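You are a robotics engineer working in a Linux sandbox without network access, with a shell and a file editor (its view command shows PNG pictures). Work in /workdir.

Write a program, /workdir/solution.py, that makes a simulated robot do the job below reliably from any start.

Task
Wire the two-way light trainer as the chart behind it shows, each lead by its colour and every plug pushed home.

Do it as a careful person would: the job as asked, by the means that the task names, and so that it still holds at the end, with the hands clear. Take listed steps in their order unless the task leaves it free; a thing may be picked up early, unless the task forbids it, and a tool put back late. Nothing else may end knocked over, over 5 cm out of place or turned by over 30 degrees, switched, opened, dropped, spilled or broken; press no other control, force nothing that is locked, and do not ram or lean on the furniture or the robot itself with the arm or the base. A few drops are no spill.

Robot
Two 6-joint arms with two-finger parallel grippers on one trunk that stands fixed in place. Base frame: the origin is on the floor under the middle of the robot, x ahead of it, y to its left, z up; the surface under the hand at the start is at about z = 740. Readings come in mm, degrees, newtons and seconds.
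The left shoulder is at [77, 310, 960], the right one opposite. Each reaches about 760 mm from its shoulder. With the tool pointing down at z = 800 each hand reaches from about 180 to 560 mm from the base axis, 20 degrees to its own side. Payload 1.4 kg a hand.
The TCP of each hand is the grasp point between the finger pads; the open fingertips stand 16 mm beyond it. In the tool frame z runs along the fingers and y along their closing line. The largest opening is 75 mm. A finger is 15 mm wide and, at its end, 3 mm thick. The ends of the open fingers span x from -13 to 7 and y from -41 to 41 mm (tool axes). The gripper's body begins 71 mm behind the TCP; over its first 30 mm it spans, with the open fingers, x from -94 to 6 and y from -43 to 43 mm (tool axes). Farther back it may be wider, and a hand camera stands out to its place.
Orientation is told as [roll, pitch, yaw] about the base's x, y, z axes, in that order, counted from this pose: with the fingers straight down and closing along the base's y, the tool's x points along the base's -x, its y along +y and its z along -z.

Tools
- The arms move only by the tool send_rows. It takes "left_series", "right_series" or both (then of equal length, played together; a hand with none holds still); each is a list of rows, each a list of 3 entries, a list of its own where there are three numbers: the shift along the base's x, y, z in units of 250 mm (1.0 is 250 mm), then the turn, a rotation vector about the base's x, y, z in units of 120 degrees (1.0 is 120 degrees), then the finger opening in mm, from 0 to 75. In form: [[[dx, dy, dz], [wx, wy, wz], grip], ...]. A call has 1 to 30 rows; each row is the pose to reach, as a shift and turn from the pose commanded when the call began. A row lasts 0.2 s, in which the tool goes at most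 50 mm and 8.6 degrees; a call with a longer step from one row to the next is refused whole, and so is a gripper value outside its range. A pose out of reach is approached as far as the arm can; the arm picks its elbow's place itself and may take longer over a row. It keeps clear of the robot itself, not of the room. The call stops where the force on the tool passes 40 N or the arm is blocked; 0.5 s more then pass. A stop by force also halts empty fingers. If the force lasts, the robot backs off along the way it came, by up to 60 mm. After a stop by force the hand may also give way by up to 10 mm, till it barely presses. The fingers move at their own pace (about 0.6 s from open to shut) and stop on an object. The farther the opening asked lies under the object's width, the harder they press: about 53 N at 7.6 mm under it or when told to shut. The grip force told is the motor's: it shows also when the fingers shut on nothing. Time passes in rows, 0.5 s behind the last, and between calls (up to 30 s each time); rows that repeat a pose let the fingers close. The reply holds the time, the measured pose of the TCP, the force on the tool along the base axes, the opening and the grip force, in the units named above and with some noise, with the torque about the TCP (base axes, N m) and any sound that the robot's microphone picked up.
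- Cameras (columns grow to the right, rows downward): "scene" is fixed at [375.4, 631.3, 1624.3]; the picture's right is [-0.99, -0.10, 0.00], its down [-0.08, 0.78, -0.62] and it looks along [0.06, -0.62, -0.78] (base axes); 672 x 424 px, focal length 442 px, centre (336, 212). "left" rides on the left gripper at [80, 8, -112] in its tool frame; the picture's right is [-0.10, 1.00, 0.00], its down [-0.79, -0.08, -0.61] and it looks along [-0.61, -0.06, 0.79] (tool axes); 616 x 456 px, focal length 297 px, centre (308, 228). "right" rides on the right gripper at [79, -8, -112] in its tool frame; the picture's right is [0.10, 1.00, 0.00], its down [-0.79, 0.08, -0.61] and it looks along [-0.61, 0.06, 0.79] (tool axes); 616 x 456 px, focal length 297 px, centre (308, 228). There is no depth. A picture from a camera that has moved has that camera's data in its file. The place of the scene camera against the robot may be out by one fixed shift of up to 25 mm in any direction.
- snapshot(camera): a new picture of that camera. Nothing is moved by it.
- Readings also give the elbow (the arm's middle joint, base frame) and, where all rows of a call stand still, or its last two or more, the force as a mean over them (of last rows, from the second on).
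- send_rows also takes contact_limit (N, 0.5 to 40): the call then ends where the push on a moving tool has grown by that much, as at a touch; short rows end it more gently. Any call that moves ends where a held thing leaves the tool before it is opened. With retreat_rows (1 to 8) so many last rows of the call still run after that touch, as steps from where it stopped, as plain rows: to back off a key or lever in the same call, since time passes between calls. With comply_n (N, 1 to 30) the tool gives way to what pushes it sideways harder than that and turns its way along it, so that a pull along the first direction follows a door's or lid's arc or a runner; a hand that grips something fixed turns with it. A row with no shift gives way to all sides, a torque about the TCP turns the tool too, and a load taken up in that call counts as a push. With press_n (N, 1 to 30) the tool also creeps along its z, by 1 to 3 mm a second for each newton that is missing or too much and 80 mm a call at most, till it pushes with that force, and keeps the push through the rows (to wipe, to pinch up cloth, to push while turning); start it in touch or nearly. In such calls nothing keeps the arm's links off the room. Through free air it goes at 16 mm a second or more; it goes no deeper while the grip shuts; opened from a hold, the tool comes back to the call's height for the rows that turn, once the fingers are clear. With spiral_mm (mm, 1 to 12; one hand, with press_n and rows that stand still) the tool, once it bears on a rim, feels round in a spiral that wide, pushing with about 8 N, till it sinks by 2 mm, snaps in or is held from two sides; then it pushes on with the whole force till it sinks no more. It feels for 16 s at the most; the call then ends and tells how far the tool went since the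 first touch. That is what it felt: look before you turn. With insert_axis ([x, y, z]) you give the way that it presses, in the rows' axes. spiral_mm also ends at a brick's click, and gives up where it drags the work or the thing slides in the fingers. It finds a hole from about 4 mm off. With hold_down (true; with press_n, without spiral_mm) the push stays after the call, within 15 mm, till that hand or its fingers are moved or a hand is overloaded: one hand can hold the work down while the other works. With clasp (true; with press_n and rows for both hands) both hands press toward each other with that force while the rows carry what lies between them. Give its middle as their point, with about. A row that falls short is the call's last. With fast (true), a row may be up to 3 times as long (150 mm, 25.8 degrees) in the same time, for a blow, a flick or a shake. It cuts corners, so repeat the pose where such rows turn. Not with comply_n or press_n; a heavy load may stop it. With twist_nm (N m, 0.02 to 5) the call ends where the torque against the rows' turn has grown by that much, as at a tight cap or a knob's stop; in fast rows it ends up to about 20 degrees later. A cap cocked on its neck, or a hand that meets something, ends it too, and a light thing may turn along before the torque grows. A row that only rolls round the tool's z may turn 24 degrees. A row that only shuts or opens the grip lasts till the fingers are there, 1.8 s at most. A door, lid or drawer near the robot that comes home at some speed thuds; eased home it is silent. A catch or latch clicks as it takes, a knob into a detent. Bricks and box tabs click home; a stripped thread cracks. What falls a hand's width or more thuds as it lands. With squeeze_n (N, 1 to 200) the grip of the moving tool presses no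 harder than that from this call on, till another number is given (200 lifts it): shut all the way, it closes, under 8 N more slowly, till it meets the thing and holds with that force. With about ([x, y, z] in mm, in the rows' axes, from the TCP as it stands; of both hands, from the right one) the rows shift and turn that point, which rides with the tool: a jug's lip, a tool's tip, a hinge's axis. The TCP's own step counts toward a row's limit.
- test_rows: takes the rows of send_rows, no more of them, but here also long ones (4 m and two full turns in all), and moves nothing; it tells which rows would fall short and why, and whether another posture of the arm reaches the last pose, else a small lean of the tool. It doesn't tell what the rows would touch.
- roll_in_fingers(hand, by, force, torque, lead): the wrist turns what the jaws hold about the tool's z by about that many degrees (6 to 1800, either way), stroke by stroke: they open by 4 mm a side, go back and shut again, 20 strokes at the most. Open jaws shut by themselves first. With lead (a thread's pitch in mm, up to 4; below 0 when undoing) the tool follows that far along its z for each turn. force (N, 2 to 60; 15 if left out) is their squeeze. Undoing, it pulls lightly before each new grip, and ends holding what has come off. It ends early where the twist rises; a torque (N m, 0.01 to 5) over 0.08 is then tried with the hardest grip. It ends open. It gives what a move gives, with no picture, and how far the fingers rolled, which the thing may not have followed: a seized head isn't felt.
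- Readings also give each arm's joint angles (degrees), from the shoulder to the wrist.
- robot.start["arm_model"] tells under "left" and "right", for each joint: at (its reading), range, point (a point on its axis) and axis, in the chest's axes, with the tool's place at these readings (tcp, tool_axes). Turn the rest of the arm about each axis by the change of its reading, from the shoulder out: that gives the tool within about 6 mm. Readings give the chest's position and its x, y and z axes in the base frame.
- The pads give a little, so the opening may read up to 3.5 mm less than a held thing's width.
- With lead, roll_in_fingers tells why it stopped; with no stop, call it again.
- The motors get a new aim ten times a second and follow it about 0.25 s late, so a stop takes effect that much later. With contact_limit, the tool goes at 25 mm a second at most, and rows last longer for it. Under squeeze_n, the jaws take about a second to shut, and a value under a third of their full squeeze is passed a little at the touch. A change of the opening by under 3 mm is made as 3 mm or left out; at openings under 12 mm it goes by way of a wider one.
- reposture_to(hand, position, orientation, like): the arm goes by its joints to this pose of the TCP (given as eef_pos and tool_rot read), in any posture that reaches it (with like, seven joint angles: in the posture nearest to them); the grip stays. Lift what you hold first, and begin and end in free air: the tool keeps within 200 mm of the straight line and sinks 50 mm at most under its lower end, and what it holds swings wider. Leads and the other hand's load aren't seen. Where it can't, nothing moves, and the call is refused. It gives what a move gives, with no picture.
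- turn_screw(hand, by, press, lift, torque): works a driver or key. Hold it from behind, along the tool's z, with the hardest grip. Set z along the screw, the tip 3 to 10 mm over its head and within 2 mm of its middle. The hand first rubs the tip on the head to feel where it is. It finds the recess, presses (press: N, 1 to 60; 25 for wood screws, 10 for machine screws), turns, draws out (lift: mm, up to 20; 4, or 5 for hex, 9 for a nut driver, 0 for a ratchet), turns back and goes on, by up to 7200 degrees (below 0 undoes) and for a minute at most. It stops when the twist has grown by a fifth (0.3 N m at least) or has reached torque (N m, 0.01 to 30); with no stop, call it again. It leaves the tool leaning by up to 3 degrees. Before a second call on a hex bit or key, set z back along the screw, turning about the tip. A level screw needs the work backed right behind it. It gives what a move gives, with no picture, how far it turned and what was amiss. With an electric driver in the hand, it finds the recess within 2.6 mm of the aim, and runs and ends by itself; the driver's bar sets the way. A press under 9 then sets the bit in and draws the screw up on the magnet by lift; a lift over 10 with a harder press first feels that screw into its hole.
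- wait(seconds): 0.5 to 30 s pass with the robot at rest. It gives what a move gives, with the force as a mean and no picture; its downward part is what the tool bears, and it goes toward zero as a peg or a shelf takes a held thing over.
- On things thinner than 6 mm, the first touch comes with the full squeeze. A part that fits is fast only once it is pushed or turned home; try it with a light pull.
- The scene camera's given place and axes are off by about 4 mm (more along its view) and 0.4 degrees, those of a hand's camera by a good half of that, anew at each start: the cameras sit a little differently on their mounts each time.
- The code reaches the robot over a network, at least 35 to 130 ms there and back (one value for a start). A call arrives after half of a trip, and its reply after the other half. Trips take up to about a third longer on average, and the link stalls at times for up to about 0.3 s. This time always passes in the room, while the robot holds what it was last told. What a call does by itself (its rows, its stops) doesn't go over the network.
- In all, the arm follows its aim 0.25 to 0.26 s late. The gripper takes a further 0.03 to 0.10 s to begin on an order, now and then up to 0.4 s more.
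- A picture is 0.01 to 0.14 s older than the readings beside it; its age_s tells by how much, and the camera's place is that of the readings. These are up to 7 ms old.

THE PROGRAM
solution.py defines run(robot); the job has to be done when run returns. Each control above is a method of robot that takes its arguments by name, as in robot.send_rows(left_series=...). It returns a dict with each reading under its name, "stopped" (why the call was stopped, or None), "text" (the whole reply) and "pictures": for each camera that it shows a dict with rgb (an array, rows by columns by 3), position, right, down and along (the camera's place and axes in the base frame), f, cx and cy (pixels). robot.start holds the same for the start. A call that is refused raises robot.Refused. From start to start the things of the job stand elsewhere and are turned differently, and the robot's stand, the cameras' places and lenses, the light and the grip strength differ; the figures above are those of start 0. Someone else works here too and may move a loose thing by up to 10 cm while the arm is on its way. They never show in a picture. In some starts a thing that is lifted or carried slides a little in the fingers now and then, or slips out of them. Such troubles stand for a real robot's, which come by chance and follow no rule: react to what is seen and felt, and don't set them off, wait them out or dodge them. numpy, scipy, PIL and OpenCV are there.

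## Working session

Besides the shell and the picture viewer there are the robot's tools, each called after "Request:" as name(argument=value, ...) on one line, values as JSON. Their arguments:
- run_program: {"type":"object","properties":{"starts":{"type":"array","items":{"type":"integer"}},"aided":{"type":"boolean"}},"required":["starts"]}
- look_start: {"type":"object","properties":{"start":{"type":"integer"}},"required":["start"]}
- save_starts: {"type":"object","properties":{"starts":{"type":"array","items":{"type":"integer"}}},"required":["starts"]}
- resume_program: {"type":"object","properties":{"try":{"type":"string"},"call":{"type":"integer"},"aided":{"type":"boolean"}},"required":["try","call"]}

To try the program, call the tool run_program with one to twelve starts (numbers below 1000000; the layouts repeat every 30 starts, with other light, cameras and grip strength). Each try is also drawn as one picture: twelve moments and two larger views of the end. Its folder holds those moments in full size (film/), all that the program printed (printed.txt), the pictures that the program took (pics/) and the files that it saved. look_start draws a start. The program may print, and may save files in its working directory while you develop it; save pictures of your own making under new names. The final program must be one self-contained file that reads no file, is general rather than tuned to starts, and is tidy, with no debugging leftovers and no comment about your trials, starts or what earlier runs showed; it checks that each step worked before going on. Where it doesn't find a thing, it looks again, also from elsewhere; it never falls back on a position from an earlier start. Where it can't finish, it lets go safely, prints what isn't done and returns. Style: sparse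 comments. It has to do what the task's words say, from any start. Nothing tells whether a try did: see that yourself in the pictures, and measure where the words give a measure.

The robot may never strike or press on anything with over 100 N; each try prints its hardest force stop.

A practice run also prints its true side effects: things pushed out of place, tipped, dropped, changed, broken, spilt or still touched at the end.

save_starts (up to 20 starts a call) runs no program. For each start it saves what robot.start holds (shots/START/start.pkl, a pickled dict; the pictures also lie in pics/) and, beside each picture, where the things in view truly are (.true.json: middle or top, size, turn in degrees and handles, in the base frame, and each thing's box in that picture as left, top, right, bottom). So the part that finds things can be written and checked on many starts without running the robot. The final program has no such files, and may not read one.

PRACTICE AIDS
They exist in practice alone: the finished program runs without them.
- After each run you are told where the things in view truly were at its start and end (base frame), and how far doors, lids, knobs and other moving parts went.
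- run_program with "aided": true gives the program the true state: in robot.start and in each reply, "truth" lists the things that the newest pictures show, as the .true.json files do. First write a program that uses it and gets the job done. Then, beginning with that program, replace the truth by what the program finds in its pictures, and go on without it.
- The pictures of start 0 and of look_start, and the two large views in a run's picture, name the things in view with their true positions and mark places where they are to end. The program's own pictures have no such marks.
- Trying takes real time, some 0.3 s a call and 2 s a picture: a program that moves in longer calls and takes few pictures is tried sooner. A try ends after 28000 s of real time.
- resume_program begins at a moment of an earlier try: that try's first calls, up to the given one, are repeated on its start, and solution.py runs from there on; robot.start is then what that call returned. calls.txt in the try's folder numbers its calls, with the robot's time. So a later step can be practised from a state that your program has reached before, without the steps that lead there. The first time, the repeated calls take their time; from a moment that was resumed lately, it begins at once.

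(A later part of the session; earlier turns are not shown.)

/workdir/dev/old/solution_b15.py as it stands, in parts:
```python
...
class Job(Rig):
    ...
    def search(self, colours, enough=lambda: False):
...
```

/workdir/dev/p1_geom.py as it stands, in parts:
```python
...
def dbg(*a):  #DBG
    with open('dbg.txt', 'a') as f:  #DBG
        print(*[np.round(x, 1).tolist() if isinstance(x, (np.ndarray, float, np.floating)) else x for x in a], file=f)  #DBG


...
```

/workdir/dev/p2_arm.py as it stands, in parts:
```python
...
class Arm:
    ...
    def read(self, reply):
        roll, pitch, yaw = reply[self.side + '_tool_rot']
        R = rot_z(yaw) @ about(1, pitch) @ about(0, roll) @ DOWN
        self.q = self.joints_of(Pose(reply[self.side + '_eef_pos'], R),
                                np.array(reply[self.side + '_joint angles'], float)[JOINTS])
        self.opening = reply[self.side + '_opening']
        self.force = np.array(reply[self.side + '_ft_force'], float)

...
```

```bash
cd /workdir/dev && cat p3_face.py p4_plug.py p4b_hand.py
```

```text
def arc(x, z, a, b, start, end):
    t = np.radians(np.linspace(start, end, 12))
    return list(zip(x + a * np.cos(t), z + b * np.sin(t)))


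GLYPHS = {
    'N': [[(-3.8, 15.8), (-3.8, 26.2), (3.8, 15.8), (3.8, 26.2)]],
    'L': [[(-2.8, 26.2), (-2.8, 16), (4, 16)]],
    '1': [[(-2.8, 24.3), (0.4, 26.2), (0.4, 16)], [(-2.9, 16), (3.4, 16)]],
    '2': [arc(0, 23.5, 2.9, 2.8, 170, -35) + [(-3.1, 16.8), (-3.1, 16), (3.3, 16)]],
    'PE': [[(-8.2, 16), (-8.2, 25.5)] + arc(-4.4, 22.9, 2.7, 2.6, 90, -90) + [(-8.2, 20.3)],
           [(8.2, 25.5), (2.1, 25.5), (2.1, 16.2), (8.4, 16.2)], [(2.1, 21), (7.8, 21)]],
    'COM': [arc(-9.4, 21, 3.5, 3.7, 40, 320), arc(-0.6, 21, 3.5, 3.7, 0, 360),
            [(5.7, 17.2), (5.7, 24.8), (9, 17.2), (12.3, 24.8), (12.3, 17.2)]]}
PANEL_Y, PANEL_Z, CELL = 270, 42, 12


def draw_panel(k=8):
    image = np.full((2 * PANEL_Z * k, 2 * PANEL_Y * k), 160, np.uint8)

    def pixel(u, v):
        return int(round((u + PANEL_Y) * k - 0.5)), int(round((PANEL_Z - v) * k - 0.5))

    cv2.rectangle(image, pixel(-PANEL_Y, PANEL_Z), pixel(PANEL_Y, 34), 240, -1)
    for i, text in enumerate((21, 39, 50, 14)):
        u = (i - 1.5) * GROUP
        cv2.rectangle(image, pixel(u - 60, -19), pixel(u + 60, -35), 50, -1)
        cv2.rectangle(image, pixel(u - text, -23), pixel(u + text, -31.2), 100, -1)
    for u in (-GROUP, 0, GROUP):
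        cv2.rectangle(image, pixel(u - 0.5, 34), pixel(u + 0.5, -38), 50, -1)
    for y, label in zip(SOCKET_Y, SOCKET_LABELS):
        for radius, shade in ((8.4, 40), (4.8, 160), (2.7, 45)):
            cv2.circle(image, pixel(-y, 0), round(radius * k), shade, -1)
        for stroke in GLYPHS[label]:
            line = np.array([pixel(u - y, v) for u, v in stroke])
            cv2.polylines(image, [line], False, 35, int(k * (1.5 if label == 'COM' else 1.9)))
    return image.astype(np.float32)


def panel_grid(half_y, half_z, k=1):
    y, z = np.meshgrid(half_y - (np.arange(2 * half_y * k) + 0.5) / k,
                       half_z - (np.arange(2 * half_z * k) + 0.5) / k)
    return np.stack([0 * y, y, z], -1)


def masked_blur(image, mask, sigma):
    return blur(image * mask, sigma) / (blur(mask, sigma) + 1e-3)


def band_pass(image, mask):
    d = masked_blur(image, mask, 2.5) - masked_blur(image, mask, 9)
    return d / np.sqrt(blur(d * d * mask, 12) + 25) * mask


class PanelLevel:
    """The drawn front panel at k pixels per mm, blurred by sigma mm."""

    def __init__(self, k, sigma, least):
        self.k, self.sigma, self.least, self.points = k, sigma, least, panel_grid(PANEL_Y, PANEL_Z, k)
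        small = cv2.resize(draw_panel(), None, fx=k / 8, fy=k / 8, interpolation=cv2.INTER_AREA)
        self.image = blur(small, np.hypot(sigma, 0.45) * k)
        self.gradient = -k * np.stack(np.gradient(self.image)[::-1], -1)
        y, z = self.points[..., 1], self.points[..., 2]
        self.valid = ((np.abs(y) < 252) & (z > -37.5) & (z < 40)).astype(np.float32)

    def cells(self, a):
        n, (h, w) = CELL * self.k, a.shape[:2]
        return a.reshape(h // n, n, w // n, n, -1).transpose(0, 2, 1, 3, 4).reshape(h * w // n ** 2, n * n, -1)


class Panel:
    """Finds a camera's pose in the trainer frame by matching the printed front panel."""

    def __init__(self):
        self.levels = [PanelLevel(1, 2.5, 0.3), PanelLevel(1, 1.2, 0.5), PanelLevel(2, 0.5, 0.6)]
        self.bands = band_pass(self.levels[1].image, self.levels[1].valid)

    def slide(self, grey, free, camera, reach):
        image, mask = camera.sample([grey, free], panel_grid(PANEL_Y + reach[0], PANEL_Z + reach[1]))
        match = cv2.matchTemplate(band_pass(image, (mask > 0.99).astype(np.float32)), self.bands, cv2.TM_CCORR)
        _, best, _, (col, row) = cv2.minMaxLoc(match)
        return best, camera.at(camera.pose.moved([0, col - reach[0], row - reach[1]]))

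    def refine(self, grey, free, camera, schedule):
        """Returns the camera, the matched cells, their share of those in view, and the covariance."""
        prior, total = np.diag([20.0 ** -2] * 3 + [np.radians(3) ** -2] * 3), np.zeros(6)
        for level in (self.levels[i] for i in schedule):
            image, mask = camera.sample([grey, free], level.points)
            mask = (mask > 0.99).astype(np.float32)
            w = level.cells((blur(mask, level.sigma * level.k) > 0.9) * level.valid)
            count = w.sum(1, keepdims=True) + 1e-6
            seen, drawn, gradient = [
                (a - (a * w).sum(1, keepdims=True) / count) * w for a in
                map(level.cells, (masked_blur(image, mask, level.sigma * level.k), level.image, level.gradient))]
            dd, ss = (drawn ** 2).sum((1, 2)) + 1e-6, (seen ** 2).sum((1, 2)) + 1e-6
            match, gain = (seen * drawn).sum((1, 2)) / np.sqrt(dd * ss), np.sqrt(ss / dd)
            usable = (count.ravel() > 0.4 * w.shape[1]) & (dd > 100 * count.ravel())
            if usable.sum() < 10:
                return camera, 0, 0.0, None
            relative = gain / np.median(gain[usable])
            weight = 6 * (usable & (match > level.least) & (relative > 0.35) & (relative < 2.5)) / (dd * (1.06 - match))
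            gradient = gradient - drawn * (gradient * drawn).sum(1, keepdims=True) / dd[:, None, None]
            H = gradient.transpose(0, 2, 1) @ gradient * weight[:, None, None]
            b = (gradient * (drawn - seen / gain[:, None, None])).sum(1) * weight[:, None]
            ray = level.cells(level.points).mean(1) - camera.pose.p
            motion = np.concatenate([np.tile(np.eye(3), (len(ray), 1, 1)),
                                     np.cross(np.eye(3), ray[:, None]).transpose(0, 2, 1)], 2)
            J = motion[:, 1:] - ray[:, 1:, None] / ray[:, :1, None] * motion[:, :1]
            information = (J.transpose(0, 2, 1) @ H @ J).sum(0) + prior
            step = np.linalg.solve(information, np.einsum('cia,ci->a', J, b) - prior @ total)
            total += step
            camera = camera.at(Pose(camera.pose.p - step[:3], rot(-np.degrees(step[3:])) @ camera.pose.R))
        matched = int((match[usable] > 0.75).sum())
        return camera, matched, matched / usable.sum(), np.linalg.inv(information)

    def locate(self, view, guesses, reach, hidden=()):
        grey = view.rgb[..., :2].min(-1).astype(np.float32)
        free = view.free * (1 - guesses[0].silhouette(hidden, grey.shape, 2))
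        starts = sorted((self.slide(grey, free, g, reach) for g in guesses), key=lambda s: -s[0])[:5]
        rough = [self.refine(grey, free, camera, (0, 0, 0, 1, 1)) for _, camera in starts]
        return self.refine(grey, free, max(rough, key=lambda r: r[1])[0], (1, 2, 2, 2))


class Calibration:
    """Fits the trainer's place and the arms' errors to sightings of the panel and touches of the table."""
    SPREAD = np.array([1.0, 0.7, 0.7, 2.5, 2.5, 2.5, 0.3, 0.3, 0.3, 0.3, 0.3])
    AHEAD = np.array([0.0, 0.0, 180.0])

    def __init__(self, arms):
        self.arms, self.records = arms, []
        self.place = np.array([0.0, 0.0, TABLE + SOCKET_HEIGHT, 0.0])

    @property
    def trainer(self):
        return Pose(self.place[:3], rot_z(self.place[3]))

    def count(self, arm):
        return sum(owner is arm for owner, _ in self.records)

    def add_sighting(self, view, seen, covariance):
        arm, q, G = view.arm, view.q, np.diag([1.0] * 3 + [np.degrees(1)] * 3)
        G[:3, 3:] = np.cross(np.eye(3), seen.R @ self.AHEAD).T
        spread = 9 * G @ covariance @ G.T + np.diag([0.8 ** 2] * 3 + [0.25 ** 2] * 3)
        whiten = np.linalg.cholesky(np.linalg.inv(spread)).T

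        def misfit(place, errors):
            camera = Pose(place[:3], rot_z(place[3])).inv() @ arm.tool(q, errors) @ arm.mount(errors)
            return whiten @ np.r_[seen(self.AHEAD) - camera(self.AHEAD), rotvec(seen.R @ camera.R.T)]

        self.add(arm, misfit)

    def add_touch(self, arm):
        q, tips = arm.q, fingertips(arm.opening)
        self.add(arm, lambda place, errors: arm.tool(q, errors)(tips)[:, 2:].min(0) - TABLE)

    def add(self, arm, misfit):
        self.records.append((arm, misfit))
        x = np.concatenate([self.place] + [arm.errors for arm in self.arms])
        spread = np.r_[1e3, 1e3, 1.5, 1e2, self.SPREAD, self.SPREAD]
        mean = np.r_[self.place[:2], TABLE + SOCKET_HEIGHT, self.place[3], np.zeros(22)]
        rows = []
        for arm, misfit in self.records[:12] + self.records[12:][-28:]:
            index = np.r_[:4, np.arange(11) + 4 + 11 * self.arms.index(arm)]
            r = misfit(x[:4], x[index[4:]])
            J = np.zeros((len(r), len(x)))
            for i, y in zip(index, x[index] + 0.05 * np.eye(15)):
                J[:, i] = (misfit(y[:4], y[4:]) - r) / 0.05
            rows.append((r, J))
        step = np.zeros(len(x))
        for i in range(5):
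            A, b = np.diag(spread ** -2.0), (mean - x) / spread ** 2
            for r, J in rows:
                weight = 1 / (1 + norm(r + J @ step) ** 2 / (4 + 2 * len(r))) if i else 1.0
                A, b = A + weight * J.T @ J, b - weight * J.T @ r
            step = np.linalg.solve(A, b)
        x = x + step
        self.place = x[:4]
        for i, arm in enumerate(self.arms):
            arm.errors = x[4 + 11 * i:15 + 11 * i]
def ring(x, radius):
    t = np.radians(np.arange(0, 360, 45))
    return np.stack([0 * t + x, radius * np.cos(t), radius * np.sin(t)], -1)


PLUG_BODY = np.vstack([corners((1 - BODY, BODY - 1), (-HALF, HALF), (-4.4, 4.4)),
                       corners((1 - BODY, BODY - 1), (-4.4, 4.4), (-HALF, HALF)), ring(-BODY, 5.2), ring(BODY, 5.2)])
PLUG_TAIL = np.vstack([ring(-BODY, 3.9), ring(-TAIL, 2.5)])
PLUG_PIN = np.vstack([ring(BODY, 2.0), ring(PIN, 2.0)])
TRAINER_SOLIDS = [corners((-2, 102), (-271, 271), (-40, 36)), corners((12, 92), (-225, 105), (34, 50)),
                  corners((25, 80), (-215, -163), (34, 72))]
FLANKS = corners(np.arange(-13, 14), np.r_[-16:-8, 9:17], (2 - HALF,))
PLUG_TOP = corners(np.arange(-13, 13), np.arange(-3, 3.1, 1), (HALF,))

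Plug = collections.namedtuple('Plug', 'score pose dirt')


def colour_features(rgb, free=1.0):
    """Log ratios red/green and blue/green and log brightness, with the wood as reference."""
    image = rgb.astype(np.float32)
    r, g, b = np.moveaxis(image + 1, -1, 0)
    wood = (r > 1.08 * g) & (r < 1.5 * g) & (b < 0.75 * g) & (b > 0.42 * g) & (g > 70) & (free > 0)
    if wood.sum() > 500:
        image = image * (np.float32([205, 165, 100]) / np.median(image[wood], 0))
        image[(r > 248) & (g > 215) & (b > 0.45 * g) & (b < 0.8 * g)] = 230, 185, 112  # wood in glare
    r, g, b = np.moveaxis(np.log(blur(image, 0.6) + 10), -1, 0)
    return r - g, b - g, (r + g + b) / 3


def colour_map(features, colour):
    red, blue, light = features
    tests = {
        'blue': lambda: [ramp(blue - red, -0.1, 0.45), ramp(blue, -0.1, 0.1)],
        'green': lambda: [ramp(red, -0.05, -0.4), ramp(blue, -0.1, -0.35)],
        'orange': lambda: [ramp(red, 0.33, 0.52), ramp(blue + 0.5 * light, 1.85, 1.65) + ramp(light, 4.45, 4.65)],
        'brown': lambda: [ramp(red + 0.25 * blue, 0.14, 0.26), ramp(light, 4.85, 4.5), ramp(blue, -0.95, -0.75)],
        'grey': lambda: [ramp(blue - red, -0.55, -0.3), ramp(blue - red, 0.3, 0.1), ramp(red, -0.2, -0.08),
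                         ramp(light, 4.1, 4.4)],
        'black': lambda: [ramp(light, 4.7, 4.3), ramp(red, 0.36, 0.24), ramp(red, -0.25, -0.1), ramp(blue, 0.3, 0.1)],
        'wood': lambda: [ramp(red, 0.08, 0.14), ramp(red, 0.45, 0.36), ramp(blue, -0.28, -0.38), ramp(light, 4.2, 4.5)],
        'yellow': lambda: [ramp(blue, -0.85, -1.05), ramp(red, 0.42, 0.34), ramp(red, 0.0, 0.08), ramp(light, 4.3, 4.5)],
    }
    return np.min(tests[colour](), 0).astype(np.float32)


def strangers(colour):
    """The bright colours that cannot be taken for this one."""
    return [c for c in ('green', 'blue', 'orange') if c != colour and (c, colour) != ('orange', 'brown')]


def yellow_labels(rgb, camera):
    """Trainer poses suggested by its yellow supply label."""
    mask = colour_map(colour_features(rgb), 'yellow') > 0.5
    mask = cv2.morphologyEx(mask.astype(np.uint8), cv2.MORPH_CLOSE, np.ones((3, 3), np.uint8))
    found = []
    for contour in cv2.findContours(mask, cv2.RETR_EXTERNAL, cv2.CHAIN_APPROX_NONE)[0]:
        if len(contour) > 30:
            outline = camera.on_level(contour[:, 0], TABLE + SOCKET_HEIGHT + YELLOW_LABEL[2])[:, :2].astype(np.float32)
            centre, size, angle = cv2.minAreaRect(outline)
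            if 50 < min(size) and max(size) < 110 and cv2.contourArea(outline) > 0.7 * size[0] * size[1]:
                yaw = (angle + 45) % 90 - 45
                place = np.r_[centre, TABLE + SOCKET_HEIGHT] - rot_z(yaw) @ (YELLOW_LABEL * [1, 1, 0])
                found.append((abs(min(size) - 72) + abs(max(size) - 80), Pose(place, rot_z(yaw))))
    return found


def lying(x, y, yaw, table=TABLE):
    return Pose(np.stack([x, y, 0 * x + table + HALF], -1), rot_z(yaw))


class Patch:
    """An enlarged cut-out of some maps, on which solids can be drawn to a fraction of a pixel."""

    def __init__(self, camera, maps, centre, radius):
        depth = max((centre - camera.pose.p) @ camera.pose.R[:, 2], 40.0)
        zoom = 2.5 * depth / camera.f
        size = int(2.5 * 2 * radius)
        self.camera = Camera(camera.pose, camera.f * zoom,
                             (camera.centre - camera.project(centre)) * zoom + size / 2)
        warp = np.c_[np.eye(2) * zoom, self.camera.centre - camera.centre * zoom]
        self.maps = [cv2.warpAffine(m, warp, (size, size)) for m in maps]

    def draw(self, solids, pose):
        mask = np.zeros(self.maps[0].shape, np.uint8)
        for solid in solids:
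            hull = cv2.convexHull((self.camera.project(pose(solid)) * 16).astype(np.int32))
            cv2.fillConvexPoly(mask, hull, 255, cv2.LINE_AA, 4)
        return mask.astype(np.float32) / 255


def climb(score, start, steps, evaluations=90):
    simplex = np.vstack([start, start + np.diag(steps)])
    return minimize(lambda x: -score(x), start, method='Nelder-Mead',
                    options={'initial_simplex': simplex, 'maxfev': evaluations, 'xatol': 0.1, 'fatol': 1e9}).x


class TableScan:
    """Looks for plugs that lie on the table in one picture."""

    def __init__(self, rgb, camera, free, hidden):
        self.camera = camera
        self.free = free * (1 - camera.silhouette(hidden, rgb.shape, 1))
        self.features = colour_features(rgb, self.free)
        self.wood = colour_map(self.features, 'wood')
        self.other = {c: colour_map(self.features, c) for c in CHART}
        # The blurred rim of a blue cord looks grey.
        self.other['grey'] *= 1 - cv2.dilate(self.other['blue'], np.ones((5, 5), np.uint8))

    def sees(self, points):
        steep = norm(points - self.camera.pose.p) < 2.0 * (self.camera.pose.p[2] - TABLE)
        return steep & (self.camera.sample([self.free], points)[0] > 0.99)

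    def candidates(self, colour, centre, radius):
        """Peaks of a bar-shaped filter, turned in steps, over the table seen from above."""
        axis = np.arange(-radius, radius + 1, 2.0)
        y, x = np.meshgrid(centre[1] + axis, centre[0] + axis)
        points = np.stack([x, y, 0 * x + TABLE + HALF], -1)
        own, wood, free = self.camera.sample([self.other[colour] * self.free, self.wood * self.free, self.free], points)
        own *= np.linalg.norm(points - self.camera.pose.p, axis=-1) < 3.0 * (self.camera.pose.p[2] - TABLE)
        dy, dx = np.meshgrid(np.arange(-24, 25, 2.0), np.arange(-24, 25, 2.0))
        responses = []
        for angle in np.radians(np.arange(0, 180, 15)):
            along = np.abs(dx * np.cos(angle) + dy * np.sin(angle))
            across = np.abs(dy * np.cos(angle) - dx * np.sin(angle))
            core, flank = 1.0 * (along < 15) * (across < 5), 1.0 * (along < 15) * (across > 11) * (across < 17)
            responses.append(cv2.filter2D(own, -1, core / core.sum() - 0.7 * flank / flank.sum()))
        best = np.max(responses, 0) * (blur(wood, 10) > 0.15 * blur(free, 10))
        peaks = np.argwhere((best > 0.42) & (best == cv2.dilate(best, np.ones((5, 5), np.uint8))))
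        peaks = sorted(map(tuple, peaks), key=lambda rc: -best[rc])[:6]
        return [np.array([x[rc], y[rc], 15.0 * np.argmax([r[rc] for r in responses])]) for rc in peaks]

    def fit(self, colour, start):
        """Fits the plug's outline; returns its score and pose."""
        others = np.max([m for c, m in self.other.items() if c != colour], 0) * (1 - self.other[colour])
        patch = Patch(self.camera, [self.other[colour], others, self.free, self.wood], lying(*start).p, 62)
        own, others, free, wood = patch.maps
        gain = (2 * own - 1 + 0.7 * others) * free
        x = climb(lambda x: (gain * patch.draw([PLUG_BODY, PLUG_TAIL], lying(*x))).sum(), start, [2, 2, 8])
        pose = lying(*x)
        body = patch.draw([PLUG_BODY], pose)
        margin = cv2.dilate(body, np.ones((19, 19), np.uint8)) - cv2.dilate(body, np.ones((7, 7), np.uint8))

        def share(image, mask, unseen):
            return ((image * mask * free).sum() + 20 * unseen) / ((mask * free).sum() + 20)

        def outside(solid):
            return patch.draw([solid], pose) * (1 - body)

        cord = max(share(own, outside(np.vstack([ring(-TAIL, 1), ring(-TAIL - 16, 1) + [0, s, -1]])), 0.4)
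                   for s in range(-8, 9, 2))
        score = (share(own + 0.5 * others, body, 0) - share(own, margin, 0)
                 + 0.4 * (share(own, outside(PLUG_TAIL), 0.4) + cord - 2)
                 - 0.3 * share(own, outside(PLUG_PIN * [1, 1.8, 1.8]), 0.4)
                 - 0.3 * share(own, outside(np.vstack([ring(PIN + 3, 1.5), ring(PIN + 12, 1.5)])), 0.2)
                 - ramp(share(wood, margin, 0), 0.25, 0.0) * 0.5
                 - ramp((body * free).sum() / (body.sum() + 1), 0.85, 0.3))
        return score, pose

    def dirt(self, colour, pose):
        """How much lies where the fingers would go; a cord across the plug counts double."""
        free = self.free * (1 - self.camera.silhouette([pose(PLUG_BODY)], self.free.shape, 3))
        wood, own, seen = self.camera.sample([self.wood, self.other[colour], free], pose(FLANKS)[None])
        bright = np.max([self.other[c] for c in strangers(colour)], 0)
        return (((1 - wood + own) * seen).sum() / (seen.sum() + 20)
                + self.camera.sample([bright], pose(PLUG_TOP)[None])[0].mean())

    def plugs(self, colour, centre, radius):
        fits = [self.fit(colour, start + [0, 0, flip])
                for start in self.candidates(colour, centre, radius) for flip in (0, 180)]
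        found = []
        for score, pose in sorted(fits, key=lambda f: -f[0]):
            if score > 0.3 and all(norm(pose.p - other.pose.p) > 11 for other in found):
                found.append(Plug(score, pose, self.dirt(colour, pose)))
        return found

    def cord(self, colour, near):
        """The piece of cord that runs through or close by a pose, or None."""
        shift, turn, _ = corners(np.arange(-12, 12.1, 0.5), np.arange(-30, 31, 10), (0,)).T
        poses = near @ Pose(np.outer(shift, [0, 1, 0]), rot_z(turn))
        core, flanks = [self.camera.sample([self.other[colour] * self.free], poses(corners(np.arange(-9, 10), ys, (2 - HALF,))))[0]
                        for ys in ((-1, 0, 1), (-6, 6))]
        score = core.mean(1) - flanks.mean(1) - np.abs(shift) / 80
        return poses[score.argmax()] if score.max() > 0.3 else None


class TableMap:
    """The table round the trainer as last seen from above: bare wood and each lead's colour."""
    POINTS = corners(np.arange(-200, 261, 2), np.arange(-560, 561, 2), (2 - SOCKET_HEIGHT,)).reshape(231, 561, 3)
    TURNS = np.array([0, 8, -8, 20, -20])

    def __init__(self):
        self.layers = {name: np.zeros(self.POINTS.shape[:2], np.float32) for name in ('wood', *CHART)}

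    def update(self, scan, trainer):
        points = trainer(self.POINTS)
        seen = scan.sees(points) & (self.POINTS[..., 0] > TABLE_EDGE)
        for name, image in {'wood': scan.wood, **scan.other}.items():
            self.layers[name][seen] = scan.camera.sample([blur(image, 0.6)], points)[0][seen]

    def at(self, name, points):
        cells = np.float32((points[..., :2] - self.POINTS[0, 0, :2]) / 2)
        return cv2.remap(self.layers[name], cells[..., 1], cells[..., 0], cv2.INTER_LINEAR)

    def trace(self, colour, start, yaw, length):
        """Follows a cord from a point in steps of 5 mm, as far as it shows."""
        paths, yaws, scores = start[None, None, :2], np.array([yaw]), np.zeros(1)
        best, best_path = 0, paths[0]
        for _ in range(int(length / 5)):
            yaws = yaws[:, None] + self.TURNS
            ends = paths[:, -1:] + 5 * direction(yaws)[..., :2]
            fresh = (norm(ends[:, :, None] - paths[:, None, :-3]) > 5).all(-1)
            scores = (scores[:, None] + 2.5 * self.at(colour, ends) * fresh - self.at('wood', ends) - 0.15
                      - np.abs(self.TURNS) / 50).ravel()
            order, ends, yaws = np.argsort(-scores), ends.reshape(-1, 2), yaws.ravel()
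            keep = order[np.sort(np.unique(np.c_[ends // 2, yaws // 12][order], axis=0, return_index=True)[1])[:200]]
            paths = np.concatenate([paths[keep // len(self.TURNS)], ends[keep, None]], 1)
            yaws, scores = yaws[keep], scores[keep]
            if scores[0] > best:
                best, best_path = scores[0], paths[0]
            elif scores[0] < best - 16:
                break
        return best_path


def plug_edges():
    """Pairs of points just inside and just outside the edges that show in the fingers, with weights."""
    edges = [((14.4, y, 5.4), (0.5, 0, 0.87), 1.0) for y in (-4, -3.3, -2.6, 2.6, 3.3, 4)]
    edges += [((-14.2, y, 5.6), (0.5, 0, 0.87), 0.3) for y in (-3, -1, 1, 3)]
    for s in (1, -1):
        edges += [((-14.4, 4.2 * s, -5.3), (-0.5, 0.2 * s, -0.85), 0.7), ((-14.5, 5.2 * s, -4.8), (-0.35, 0.7 * s, -0.6), 0.7),
                  ((-14.3, 5.9 * s, -3), (0, s, 0), 0.4), ((-23.5, 2.5 * s, 0), (0, s, 0), 0.3)]
    points, normals, weights = map(np.array, zip(*edges))
    return points, normals, weights


def fit_hold(view, colour, hold, spread):
    """Corrects the pose of the plug in the fingers by its edges in the picture."""
    features = colour_features(view.rgb, view.free)
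    image = np.log(blur(view.rgb.astype(np.float32), 0.5) + 12)
    wood, own = colour_map(features, 'wood'), colour_map(features, colour)
    points, normals, weights = plug_edges()
    changes = corners(np.arange(-10, 10.1, 1), np.arange(-5, 5.1, 1 / 3), np.arange(-14, 14.1, 2))
    plugs = hold.inv() @ Pose(np.insert(changes[:, :2], 1, 0, 1), about(1, changes[:, 2]))
    inner, outer = [view.in_hand.sample([image, wood, own], plugs(points + d * normals)) for d in (-0.6, 0.6)]
    contrast = norm(inner[0] - outer[0])
    score = contrast / (contrast + 0.2)
    rim = weights != 0.3
    deep, far = [view.in_hand.sample([wood, own], plugs(points + d * normals)) for d in (-1.5, 1.5)]
    score += rim * (-0.6 * deep[0] + (0.4 * (deep[1] - far[1]) if colour in ('green', 'blue', 'orange') else 0))
    total = score @ weights - 1.2 * np.log1p(((changes / spread) ** 2).sum(1) / 2)
    best = total.argmax()
    near = np.exp(4 * (total - total[best])) * (np.abs(changes - changes[best]) <= (4, 2, 4)).all(1)
    change = near @ changes / near.sum()
    return (hold.inv() @ Pose([change[0], 0, change[1]], about(1, change[2]))).inv(), change, score[best] @ weights / weights.sum()


def stray_cord(view, colour, hold):
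    """The share of the held plug that is covered by a brightly coloured cord of another lead."""
    features = colour_features(view.rgb, view.free)
    others = np.max([colour_map(features, c) for c in strangers(colour)], 0)
    return view.in_hand.sample([others], hold.inv()(PLUG_TOP)[None])[0].mean()
```

```bash
cd /workdir/dev && ls old/b15 && grep -n "def insert" -A75 old/b15/p*job*.py | cut -c1-200 | head -130; cat lg.sh; ls /workdir; ls /workdir/tries 2>/dev/null | tail -20; nproc; free -g
```

```text
p1_geom.py
p2_arm.py
p3_face.py
p4_plug.py
p4b_hand.py
p5_move.py
p6_plan.py
p7_job.py
271:    def insert(self, way, colour):
272-        """Feels for the socket with the pin and starts the plug in."""
273-        arm = way.arm
274-        above = way.tool(-30, (0, 35))
275-        self.tow(arm, arm.near(above.p, *hand_angles(above.R)), way.aim(-STANDOFF - 4))
276-        for radius in (3.0, 5.0, 7.0):
277-            for _ in range(3):
278-                self.move(arm, way.aim(-STANDOFF), settle=True, step=20)
279-                dbg('  before', way.tip())  #DBG
280-                if norm(way.tip() + [STANDOFF, 0, 0]) < 5:
281-                    break
282-            self.check_held(arm)
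283-            view = self.look(arm)
284-            view.entry['hold'] = (way.hold.p, way.hold.R); view.entry['socket'] = way.socket; view.entry['colour'] = colour  #DBG
285-            way.hold = self.sighted_hold(view, colour, way.hold)
286-            plug = self.trainer.inv() @ arm.tool() @ way.hold.inv()
287-            way.frame = self.sight(view, [plug(solid) for solid in SEATED_SOLIDS]) or self.trainer
288-            dbg('  seen', way.tip(), self.true_plug(view, way.socket))  #DBG
289-            self.snapped = False
290-            turns = np.arange(int(4 * radius))
291-            spiral = np.linspace(radius, 1, len(turns))[:, None] * rot_z(50 * turns)[:, :2, 0]
292-            goals = [way.aim(-6), way.aim(-2), way.aim(1)] + [way.aim(3, 2.5, offset) for offset in spiral]
293-            goals = [goal + 0.6 * (-1) ** i * DITHER[0] for i, goal in enumerate(goals)]
294-            stopped = self.drive(arm, goals + [way.aim(4, 3)])
295-            met = way.tip()[0]
296-            dbg('   met', way.tip(), 'F', arm.force @ way.frame.R)  #DBG
297-            stopped = stopped or self.drive(arm, [way.aim(met + 6, 8), way.aim(met + 9, 12)], [np.zeros(6)], step=25)
298-            dbg('   tried', way.tip(), 'F', arm.force @ way.frame.R)  #DBG
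299-            self.check_held(arm)
300-            if self.snapped or not stopped and way.tip()[0] - 12 * FLEX + max(0, way.tip()[0] - met - 4) > 3.5:
301-                return
302-            self.look(arm)  #DBG
303-            self.drive(arm, [way.aim(0), way.aim(-8)], step=20)
304-        raise Setback('the pin does not find the socket')
305-
306-    def press(self, way):
307-        """Pushes a plug ever harder till it snaps home, then lets go of it."""
308-        arm, most = way.arm, way.most_force()
309-        for force in np.minimum((17, 22, 27, 32), most):
310-            if self.snapped:
311-                break
312-            stopped = self.drive(arm, [way.push(force, torque) for torque in WIGGLE], step=25)
313-            dbg('   push', force, way.tip(), 'F', arm.force @ way.frame.R, self.snapped)  #DBG
314-            if stopped:
315-                break
316-        depth = HOME if self.snapped else min(way.tip()[0] - FLEX * norm(arm.force), HOME)
317-        self.drive(arm, [way.aim(depth + 2, min(5, norm(arm.force))), way.aim(depth)], 0.55 * DITHER[1:], step=25)
318-        dbg('   eased', way.tip(), 'F', arm.force @ way.frame.R)  #DBG
319-        depth = way.tip()[0]
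320-        if not self.snapped and depth < 3 and arm.opening > 9.5:
321-            self.drive(arm, [way.aim(-5), way.aim(-STANDOFF)], step=15)
322-            raise Setback('the plug has not gone in')
323-        self.loose.pop(way.socket, None)
324-        if not self.snapped:
325-            self.loose[way.socket] = depth
326-        self.seated[way.socket] = next(c for c in CHART if way.socket in CHART[c])
327-        self.let_go(arm)
328-
329-    def press_again(self, socket):
330-        """Takes hold of a plug that is not yet home, with the hand leaning further for a harder push."""
331-        tilts = np.array([46, 38, 30])
332-        holds = grasp_poses(0, tilts, 0, 0 * tilts - 2, SHUT).moved([0, 0, -1.5])
333-        options = [(cost - tilts[i], arm, holds[i], roll) for arm in self.usable
334-                   for i, (cost, roll) in enumerate(zip(*self.planner.socket_cost(arm, holds, socket)))]
335-        cost, arm, hold, roll = min(options, key=lambda option: option[0])
336-        if not np.isfinite(cost):
337-            raise Setback('no arm reaches the socket')
338-        way, depth = Approach(arm, self.trainer, hold, socket, roll), self.loose[socket]
339-        dbg('== again', socket, arm.side, cost, depth, way.most_force(), self.reply['clock'])  #DBG
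340-        arm.grip = OPEN
341-        self.travel(arm, way.aim(depth, offset=(0, 26)), settle=True)
342-        way.frame = self.sight(self.look(arm)) or self.trainer
343-        self.move(arm, way.aim(depth), settle=True, step=12)
344-        self.set_grip(arm, 0)
345-        self.look(arm)  #DBG
346-        if arm.opening < 9.5:
#!/bin/bash
# lg.sh run from to [extra-exclude]
awk -v a=$2 -v b=$3 '/^== /{t=($2=="again")?$NF:$3} t+0>=a && t+0<=b' /workdir/runs/*$1/dbg.txt | grep -v "sight\|     true$\|shift\|${4:-zzzz}" | sed 's#turn/tilt/roll/skew##; s/\.0\b//g; s/, /,/g' | cut -c1-150
__pycache__
dev
pics
runs
shots
solution.py
start0
2
               total        used        free      shared  buff/cache   available
Mem:               3           0           3           0           0           3
Swap:              0           0           0
```

```bash
cd /workdir/runs && ls | tr '\n' ' '; echo; for r in 015*; do echo $r $(grep -c "  seen" $r/dbg.txt) seen, $(grep -c "eased" $r/dbg.txt) eased, $(grep -c "does not find" $r/dbg.txt) nf; done; grep -h "seen\|  met\|tried\|hold \|eased" 015_start3/dbg.txt | sed 's/, /,/g' | cut -c1-130 | head -70
```

```text
002_start1 004_start0 005_start0 005_start1 005_start2 006_start0 007_start0 008_start0 009_start0 010_start0 011_start0 012_start0 013_start0 014_start0 014_start16 015_start14 015_start17 015_start25 015_start27 015_start3 015_start5 015_start7 015_start9 016_start0 017_start0 017_start14 017_start27 017_start7 018_start14 018_start27 018_start7 
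015_start14 18 seen, 13 eased, 4 nf
015_start17 14 seen, 12 eased, 0 nf
015_start25 14 seen, 11 eased, 2 nf
015_start27 10 seen, 11 eased, 0 nf
015_start3 13 seen, 13 eased, 0 nf
015_start5 20 seen, 21 eased, 6 nf
015_start7 17 seen, 13 eased, 2 nf
015_start9 11 seen, 12 eased, 0 nf
   hold [0.8,-0.3,1.5] 103
   hold [0.6,-0.1,0.1] 108
  seen [-16.1,-1.7,-2.1] []
   met [2.5,0.4,0.5] F [-0.1,-1.4,-1.0]
   tried [13.4,0.7,0.2] F [-10.4,0.4,-2.3]
   eased [15.3,-1.8,-0.8] F [0.9,-0.9,-0.1]
   hold [3.0,0.5,-0.5] 113
   hold [0.5,0.1,-0.1] 97
  seen [-11.8,1.6,0.7] []
   met [4.0,0.7,0.8] F [-1.7,-1.0,-2.6]
   tried [15.3,1.6,1.4] F [-9.9,-0.1,-2.5]
   eased [17.9,-0.0,0.1] F [1.4,-0.5,-3.1]
   hold [1.3,0.2,-0.4] 113
   hold [0.2,0.0,0.6] 107
  seen [-14.2,1.9,-0.3] []
   met [5.4,-0.3,0.0] F [-1.7,0.0,-1.5]
   tried [14.2,0.5,1.2] F [-10.1,-1.5,-1.2]
   eased [17.4,-0.1,-0.7] F [0.4,0.1,-0.1]
   hold [2.4,0.7,-0.0] 108
   hold [-0.1,-0.0,0.2] 101
  seen [-15.7,-1.1,-4.2] [([-41.6,19.2,-5.4],3,90)]
   met [3.9,-2.2,0.7] F [-4.8,-2.3,-1.4]
   tried [17.1,-5.0,0.7] F [-8.3,-0.8,-1.5]
   eased [16.2,0.2,-0.4] F [0.7,0.3,-1.3]
   hold [3.3,0.6,-1.5] 110
   hold [0.1,0.0,0.6] 108
  seen [-13.8,-1.7,-0.1] []
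   met [5.2,-1.8,1.4] F [-0.2,-0.1,-3.2]
   tried [14.0,-2.4,2.1] F [-10.6,-0.1,-0.8]
   eased [14.4,-1.0,0.1] F [1.1,-0.3,1.1]
   eased [16.2,0.5,0.0] F [5.3,0.1,0.7]
   hold [0.8,0.2,-0.4] 115
   hold [0.1,0.0,-0.0] 111
  seen [-13.0,0.0,0.3] []
   met [3.1,-1.2,1.9] F [-2.7,0.4,-0.9]
   tried [14.3,-1.4,1.4] F [-8.7,0.3,-2.2]
   eased [15.9,-0.1,-0.1] F [1.0,-0.5,-0.5]
   eased [15.4,0.4,-0.0] F [2.9,0.0,0.5]
   hold [5.4,1.1,0.0] 75
   hold [0.4,0.0,-0.3] 80
  seen [-15.1,-1.0,-0.3] []
   met [3.2,-0.7,1.8] F [-3.3,-1.1,-1.0]
   tried [11.7,-1.9,3.3] F [-10.7,-0.2,0.8]
   eased [13.0,0.1,0.8] F [-0.4,-0.1,1.3]
   hold [0.3,0.1,-1.1] 73
   hold [0.1,0.1,-0.0] 49
  seen [-14.9,1.5,-1.5] [([-35.0,22.4,-2.4],91,89)]
   met [3.6,1.0,3.3] F [-2.2,2.0,-0.1]
   tried [6.0,-0.6,3.6] F [-13.6,-1.2,1.4]
   hold [0.9,1.8,-7.9] 77
  seen [-13.1,-1.9,4.5] [([-32.9,19.5,-2.4],98,90)]
   met [4.1,0.0,1.2] F [-4.0,0.1,0.1]
   tried [6.8,-1.5,1.6] F [-15.3,-1.3,0.5]
   hold [-2.1,-0.4,6.2] 67
  seen [-15.8,0.1,-3.1] [([-34.0,20.4,-3.5],92,81)]
   met [6.5,-1.0,2.0] F [-3.0,-0.8,-1.4]
   tried [14.7,-2.7,2.7] F [-11.3,-0.6,-1.3]
   eased [10.7,1.7,0.6] F [0.8,0.4,1.1]
   eased [16.5,-0.7,2.3] F [-0.2,-0.5,0.8]
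   hold [1.5,-0.0,1.0] 71
   hold [0.5,-0.1,0.2] 73
  seen [-16.4,0.4,-1.2] []
   met [3.6,1.5,0.2] F [-4.8,1.0,-1.4]
   tried [12.5,2.1,0.6] F [-12.4,1.2,0.2]
   eased [13.7,-0.5,-0.2] F [0.3,-0.8,1.3]
   hold [-0.4,-0.3,0.8] 82
   hold [0.0,-0.1,0.3] 75
  seen [-11.4,0.2,-0.5] [([-33.0,20.9,-1.5],3,92)]
   met [2.4,-0.0,3.2] F [-4.1,0.0,-1.1]
   tried [5.3,0.8,3.4] F [-13.8,0.9,1.9]
```

```bash
cd /workdir/dev; for s in 0 7; do echo "--- $s"; ./lg.sh 017_start$s 0 400 "scan\|film" | head -70; done
```

```text
--- 0
calibrated left [464.5,-77.9,780,-1.1] [-0,-0.2,0.5,-0.6,-1.7,0.8,0.2,0.2,-0.1,-0.2,-0]
calibrated right [471.5,-71.3,779.9,0.2] [0.6,-0.3,0.5,-1.2,2.6,2.1,0.2,0.1,0,-0.3,-0]
  !! lag [0.1,2.5,-3.8,1.9,0.2,0.1] q [0.9,57.6,35.9,75.9,91.6,-1.1] F [-3.1,-0.3,-0.9]
== black 61.2 []
  !! lag [0.3,1.6,-5.7,3,0.5,0.6] q [-5.6,59,37.1,75.7,86.1,-7.5] F [2.8,0,-0.3]
 plan black 4 right 60 35 1.5 [201.1,-250.9] 123.1  180 34 16 -20 False
 tug 500
  !! lag [-0.2,-0.1,5.6,-3.9,-1.5,0.4] q [1.1,64.4,38.2,47.7,113.7,62.2] F [-0.2,-0.6,0.9]
  !! lag [-0.6,-4.1,5.6,-3.5,-1.3,-0.3] q [2.8,78.1,28.6,53.5,119.3,76.4] F [4.1,0.1,-1]
    lined 1 [2.4,0.5,10.3]
  touch [1.7,3.6,-5.1] gap -5.3 F [-1.3,0.4,3.9]
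  grip 10.8
  lifted 20 10.8 stray 0
  rest 1.3 [-128,72,-60]
  landing 0.5 [-74,-163.9] -79.9
== black 117.4 []
 plan black 4 left 0 0 0 [-66.7,-7.1] -58.6  0 25 0 0 True
    lined 1 [1.6,-1.3,1.4]
  touch [-4.5,-0.9,-1] gap -1.1 F [-1.4,2.1,7]
  grip 11.2
  lifted 23 11.2 stray 0
   hold [1.2,0.2,-0.9] 84
  landing 2.4 [-98,-137] -85.1
    lined 1 [-1.1,1.7,-1.5]
   hold [0.3,0.1,-0] 84
  seen [-15.2,1.4,-1.4] [([-40.1,2.3,-1.2],0,90)]
    lined 4 [-0.6,-0.1,0.3]
   met (0,0) [4.3,1.3,0] F [-4.4,2,-2.4]
   tried [15.1,2.8,0.7] F [-9.9,1.2,-2]
   push 17 [18.4,3.8,0.5] F [-18.7,1,1.8] False
   push 22 [20.1,4.6,0.8] F [-21.5,1.8,-0.3] False
  !! 194 None snap
   push 26 [25,5.2,1.3] F [-21.8,0.6,-0.9] True
   eased [16.3,-0.4,-0.3] F [-0.1,0.2,1]
== black 201.3 [4]
 plan black 6 right 0 0 0 [-73.2,-105.4] -63.3  0 25 0 0 True
    lined 1 [-1.7,-0.4,-1.7]
  touch [-1.4,-2.8,-1.7] gap -1.9 F [-0.9,-0.2,3.4]
  grip 11.2
  lifted 27 11.2 stray 0
   hold [7.4,1.2,8.6] 65
    lined 1 [-0.6,1.4,-0.8]
   hold [-0.8,-0.2,1.7] 75
  seen [-16.2,2.4,-1.2] [([-46.6,4,1.3],1,82)]
    lined 2 [1.7,-0.1,1.1]
   met (0,0) [7.6,-3.1,2.2] F [-4.5,-2.1,1]
   tried [10,-3.7,3] F [-13.8,-0.6,2.2]
Traceback (most recent call last):
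  File "solution.py",line 1738,in run
    job.attempt(job.wire)
    ~~~~~~~~~~~^^^^^^^^^^
  File "solution.py",line 1690,in attempt
    step(*arguments)
    ~~~~^^^^^^^^^^^^
  File "solution.py",line 1726,in wire
    if not self.attempt(self.advance,colour):
           ~~~~~~~~~~~~^^^^^^^^^^^^^^^^^^^^^^
  File "solution.py",line 1690,in attempt
    step(*arguments)
    ~~~~^^^^^^^^^^^^
  File "solution.py",line 1674,in advance
    self.plug_in(colour,plan,choice.socket,anchor)
    ~~~~~~~~~~~~^^^^^^^^^^^^^^^^^^^^^^^^^^^^^^^^^^^^^
  File "solution.py",line 1646,in plug_in
    self.insert(way,colour)
    ~~~~~~~~~~~^^^^^^^^^^^^^
  File "solution.py",line 1558,in insert
    depth = self.peck(way,offset)
  File "solution.py",line 1582,in peck
    self.drive(arm,[way.aim(0),way.aim(-9)],step=20)
--- 7
calibrated left [460,24.2,780.4,-0.5] [-0,0.4,0.4,1.6,-0.5,-1.5,0.1,0.3,-0.1,0,-0.1]
calibrated right [460.7,25.2,780.2,-0] [0.4,-0.2,0.7,1.5,2.5,-3.2,0.1,0.1,0.2,-0.1,-0.1]
== black 59.3 []
 plan black 4 right 0 0 0 [75.8,-369.3] 97.7  0 25 0 0 True
    lined 1 [-0.2,0.3,0.2]
  touch [-0.7,1,-2.5] gap -2.6 F [0.4,-0.7,4.6]
  grip 11
  lifted 19 11 stray 0
   hold [3.5,0.7,0.2] 69
  landing 0 [-82,-167] -81.8
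    lined 1 [0.8,-1.1,-1.6]
   hold [0,-0,0.3] 82
  seen [-14.6,-1.6,-4.4] [([-27.5,4.1,-6.9],0,90)]
    lined 4 [-1.6,-0.4,-3.3]
   met (0,0) [1.6,0.9,3.4] F [-5.8,-1.9,0.7]
   tried [5,-1.3,3.6] F [-14.5,-1.4,0.5]
    lined 4 [-1.2,-0.9,-1.9]
   met (0,0) [0.3,1.7,3.9] F [-4.8,-1.6,-0.9]
   tried [4,-0.2,4.9] F [-10.5,2.5,2.8]
    lined 1 [0.9,-0.2,-0.1]
   met (0,-2.5) [4.3,-1.9,0.6] F [-4.9,-2.8,-0.2]
   tried [13.8,-4,1.7] F [-10.3,-0.9,-0.7]
  !! 149.1 None snap
   push 17 [21.3,-5.2,2.4] F [-13.2,2.6,3.1] True
   eased [14.9,-0.3,1.3] F [-0.6,1.2,1.2]
== black 155.7 [4]
 plan black 6 left 0 0 0 [-116.6,-149.7] -65.1  0 25 0 0 True
    lined 1 [0.8,-1.5,1.2]
  touch [-3.6,-1.1,0.2] gap 0.1 F [-0.8,1.7,5]
  grip 11
  lifted 25 11 stray 0
   hold [2.5,0.2,3.9] 58
    lined 1 [-2.6,0.5,-4.2]
   hold [-0.1,-0.1,1.3] 60
  seen [-16.9,-0.2,-4.6] [([-35,2.8,-3.8],-180,94)]
    lined 1 [-1.2,0.6,-0.9]
   met (0,0) [7.2,1.1,2.6] F [-4.4,1.1,-0.1]
   tried [10.1,3.7,3] F [-13.1,1.9,2.1]
    lined 2 [-1.4,0.3,-0.4]
   met (0,0) [1.4,1.1,0.7] F [-5.5,0.7,-0.1]
   tried [4.2,3.4,2.2] F [-12.6,-0.8,-1.7]
    lined 3 [-0.8,-0.4,0.9]
   met (0,-2.5) [4.6,3.5,-0.8] F [-3.9,0.1,-0.2]
   tried [10.2,5.9,0.2] F [-12.5,3.3,2]
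   push 17 [13.2,7.5,0.4] F [-18.6,4.2,2.4] False
   push 22 [15.8,8.7,1.3] F [-20.7,-0,2.1] False
   push 26 [17.7,9.8,1.2] F [-25.3,-0.2,5.5] False
   push 30 [19.6,10.4,1.8] F [-27.5,0.9,5.8] False
   eased [9.1,0.6,0.1] F [1.6,-0.6,1.8]
== again 6 left -46 9 30 232.8
    lined 1 [1.5,-0.4,1.8]
Traceback (most recent call last):
  File "solution.py",line 1738,in run
    job.attempt(job.wire)
    ~~~~~~~~~~~^^^^^^^^^^
  File "solution.py",line 1690,in attempt
    step(*arguments)
    ~~~~^^^^^^^^^^^^
  File "solution.py",line 1729,in wire
    self.attempt(self.press_again,socket)
    ~~~~~~~~~~~~^^^^^^^^^^^^^^^^^^^^^^^^^^
  File "solution.py",line 1690,in attempt
    step(*arguments)
    ~~~~^^^^^^^^^^^^
  File "solution.py",line 1623,in press_again
    self.move(arm,way.aim(depth),settle=True,step=12)
    ~~~~~~~~~^^^^^^^^^^^^^^^^^^^^^^^^^^^^^^^^^^^^^^^^^^^
  File "solution.py",line 884,in move
    stopped = self.drive(arm,goals,DITHER if settle else (),**manner)
  File "solution.py",line 874,in drive
```

```bash
cd /workdir/runs && cat > /tmp/st.py <<'E'
import re,glob,sys
for f in sorted(glob.glob('/workdir/runs/%s*/dbg.txt'%sys.argv[1])):
    L=open(f).read().splitlines(); out=[]; col=''
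    for i,l in enumerate(L):
        if l.startswith('== '): col=l.split()[1][:3]
        if l.startswith('   met'):
            v=lambda s:[float(x) for x in re.search(r'\[([^\]]*)\]',s).group(1).split(',')]
            m=v(l); t=next(v(x) for x in L[i:] if x.startswith('   tried'))
            h=next(x for x in L[i::-1] if x.startswith('   hold'))
            ok=t[0]-m[0]>5.5 or t[0]>12
            out.append(f"{col}{'+' if ok else '-'}({m[0]:.0f},{m[1]:.0f},{m[2]:.0f})q{h.split()[-1]}")
    print(f.split('/')[-2],' '.join(out))
E
python3 /tmp/st.py 015
```

```text
015_start14 gre+(3,2,-0)q106 gre+(5,-0,0)q105 blu+(4,-1,1)q98 ora-(-0,-0,-0)q107 ora+(4,-2,2)q103 ora+(4,-2,2)q117 gre+(8,2,3)q72 gre+(3,-1,2)q75 bro+(3,1,1)q82 bro+(5,1,-0)q80 bla-(-2,1,1)q84 bla-(-2,1,0)q83 bla-(-2,2,-2)q81 bla+(5,1,1)q74 bla-(4,0,4)q79 bla-(5,-1,3)q78 bla-(5,-0,3)q79 bla+(8,1,5)q81
015_start17 gre+(6,-0,-0)q110 gre-(3,1,2)q108 gre-(4,0,4)q110 gre+(7,-2,-0)q110 blu+(-24,1,11)q84 blu+(7,-3,0)q108 bla+(4,-1,-0)q78 bla-(9,0,3)q67 ora+(-18,0,12)q103 ora+(4,-1,-0)q104 bro-(4,-2,2)q61 bro+(3,-1,1)q76 bro-(3,0,0)q80 bro+(6,-2,-1)q79
015_start25 gre+(3,-0,2)q101 blu+(5,-1,-0)q112 blu+(5,-1,-0)q111 gre+(8,0,2)q58 ora-(2,2,1)q110 ora+(6,-1,1)q111 ora+(7,1,1)q113 bro+(5,0,1)q83 bro+(5,0,-0)q83 bla-(-4,1,-3)q78 bla-(-6,-2,-4)q80 bla-(-6,0,-4)q77 bla+(6,1,0)q83 bla+(4,1,0)q83
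015_start27 gre+(3,1,1)q112 gre+(4,-1,-0)q106 blu+(4,-1,0)q104 blu+(6,1,0)q112 bla+(2,-2,2)q83 gre+(6,1,1)q51 gre+(4,-1,1)q55 ora+(3,-1,0)q107 bro+(3,1,2)q83 bro+(5,0,1)q83
015_start3 gre+(2,0,0)q108 gre+(4,1,1)q97 blu+(5,-0,0)q107 blu+(4,-2,1)q101 ora+(5,-2,1)q108 ora+(3,-1,2)q111 bla+(3,-1,2)q80 gre-(4,1,3)q49 gre-(4,0,1)q77 gre+(6,-1,2)q67 bro+(4,2,0)q73 bro-(2,-0,3)q75 bro+(6,1,-1)q80
015_start5 gre+(5,0,0)q105 gre+(5,-0,0)q116 blu+(5,-1,0)q108 blu-(-0,-8,-7)q93 blu+(3,-2,3)q100 bla+(6,-1,0)q84 ora-(-1,7,-1)q111 ora-(0,6,-1)q108 ora-(1,7,0)q109 ora-(2,5,2)q109 ora-(4,5,2)q109 ora-(2,6,2)q108 ora-(5,1,2)q109 ora+(7,-2,1)q110 ora-(-4,6,-2)q110 ora-(-5,7,-3)q107 ora-(-5,6,-3)q109 ora+(6,-0,2)q105 bro+(4,1,0)q75 bro+(6,1,0)q79
015_start7 gre+(4,1,1)q66 gre+(4,0,1)q105 blu+(5,-1,0)q103 blu-(1,-0,-0)q60 blu-(1,0,-1)q66 blu-(1,2,-0)q67 blu+(4,3,1)q56 bla+(2,0,0)q80 bla+(7,-1,-0)q77 ora+(4,-1,1)q107 ora-(0,1,-0)q64 ora+(4,4,-0)q62 gre+(6,3,2)q39 gre+(9,3,2)q60 bro+(0,3,-2)q47 bro-(4,1,2)q60 bro+(6,4,-0)q55
015_start9 gre+(2,1,2)q106 gre+(4,-0,-0)q114 blu+(5,1,-0)q99 ora+(4,-0,0)q112 ora+(4,-1,0)q109 gre-(4,-0,1)q74 gre+(6,1,2)q68 bro+(2,1,3)q77 bro+(7,1,0)q75 bla+(5,-1,0)q85 bla+(3,-1,1)q84
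```

```bash
cd /workdir/dev; cat x_fric.py; cat a_fric.py | head -40; head -30 ../runs/018_start27/dbg.txt | cut -c1-160
```

```text
def run(robot):
    rig = Rig(robot); out = []
    def go(arm, qs, tag):
        rig.play(arm, [arm.fk(q) for q in qs]); out.append((tag, arm.side, qs[-1].copy(), arm.q.copy(), arm.force.copy()))
    for arm, p in zip(rig.arms, ([440, -20, 905], [400, -200, 905])):
        tool = Pose(p, hand_rotation(0, 25))
        other = rig.arms[1 - rig.arms.index(arm)]
        rig.move(other, other.near(other.base + rot_z(35 * other.sign) @ [230, 0, 90], 35 * other.sign, 0), straight=False)
        q0 = arm.solve(tool)
        rig.drive(arm, [q0], straight=False)
        signs = np.array([1, 1, -1, 1, 1, 1.0])
        for s in np.r_[np.arange(0, 2.01, 0.25), np.arange(1.75, -2.01, -0.25), np.arange(-1.75, 2.01, 0.25), 1, 0, -1, -2, 0, 2, -2, 2, 0]:
            go(arm, [q0 + s * signs], ('stair', s))
        for k in range(4):
            go(arm, [q0] + [q0 + d for d in DITHER], ('fast', k))
        for k in range(4):
            go(arm, [q0] + [q0 + d for d in np.repeat(DITHER, 2, 0)], ('slow', k))
        for k in range(3):
            go(arm, [arm.solve(tool.moved([d, 0, 0])) for d in (-15, -30, -30)], ('back', -30))
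            go(arm, [arm.solve(tool.moved([d, 0, 0])) for d in (-26, -22, -18, -14, -10)], ('line', -10))
            for d in (-6, -2, 2):
                go(arm, [arm.solve(tool.moved([d - 2, 0, 0])), arm.solve(tool.moved([d, 0, 0]))], ('line', d))
    pickle.dump((out, {**robot.start, 'pictures': {k: {**p, 'rgb': None} for k, p in robot.start['pictures'].items()}}), open('log.pkl', 'wb'))
from lib import *
np.set_printoptions(precision=2,suppress=True,linewidth=170,floatmode='fixed',sign=' ')
rows=[]
for s in (7,14,27):
    out,st=pickle.load(open(f'../runs/018_start{s}/log.pkl','rb'))
    for side in SIDES:
        a=Arm(st,side); o=[e for e in out if e[1]==side]
        S=[e for e in o if e[0][0]=='stair']; q0=S[0][2]; ims=[]
        for j in range(6):
            im=np.full((200,200,3),255,np.uint8); P=lambda c,q:(int(100+40*(c[j]-q0[j])),int(100-40*(q[j]-q0[j])))
            cv2.line(im,(0,200),(200,0),(200,200,200)); cv2.rectangle(im,(0,0),(199,199),(150,150,150))
            for i,(e,f) in enumerate(zip(S,S[1:])):
                if i<40: cv2.line(im,P(*e[2:4]),P(*f[2:4]),(200,0,0))
                cv2.circle(im,P(*f[2:4]),2,(200,0,0) if i<40 else (0,0,255),-1)
            ims.append(im)
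        rows.append(np.hstack(ims))
        if s!=27:
          print(s,side,q0)
          for e in o:
            if e[0][0] in('fast','slow') or e[0][0]=='line' and e[0][1] in(-10,2): print('  ',e[0],(a.fk(e[3]).p-a.fk(e[2]).p).round(1),e[3]-e[2])
cv2.imwrite('t.png',np.vstack(rows))head: cannot open '../runs/018_start27/dbg.txt' for reading: No such file or directory
```

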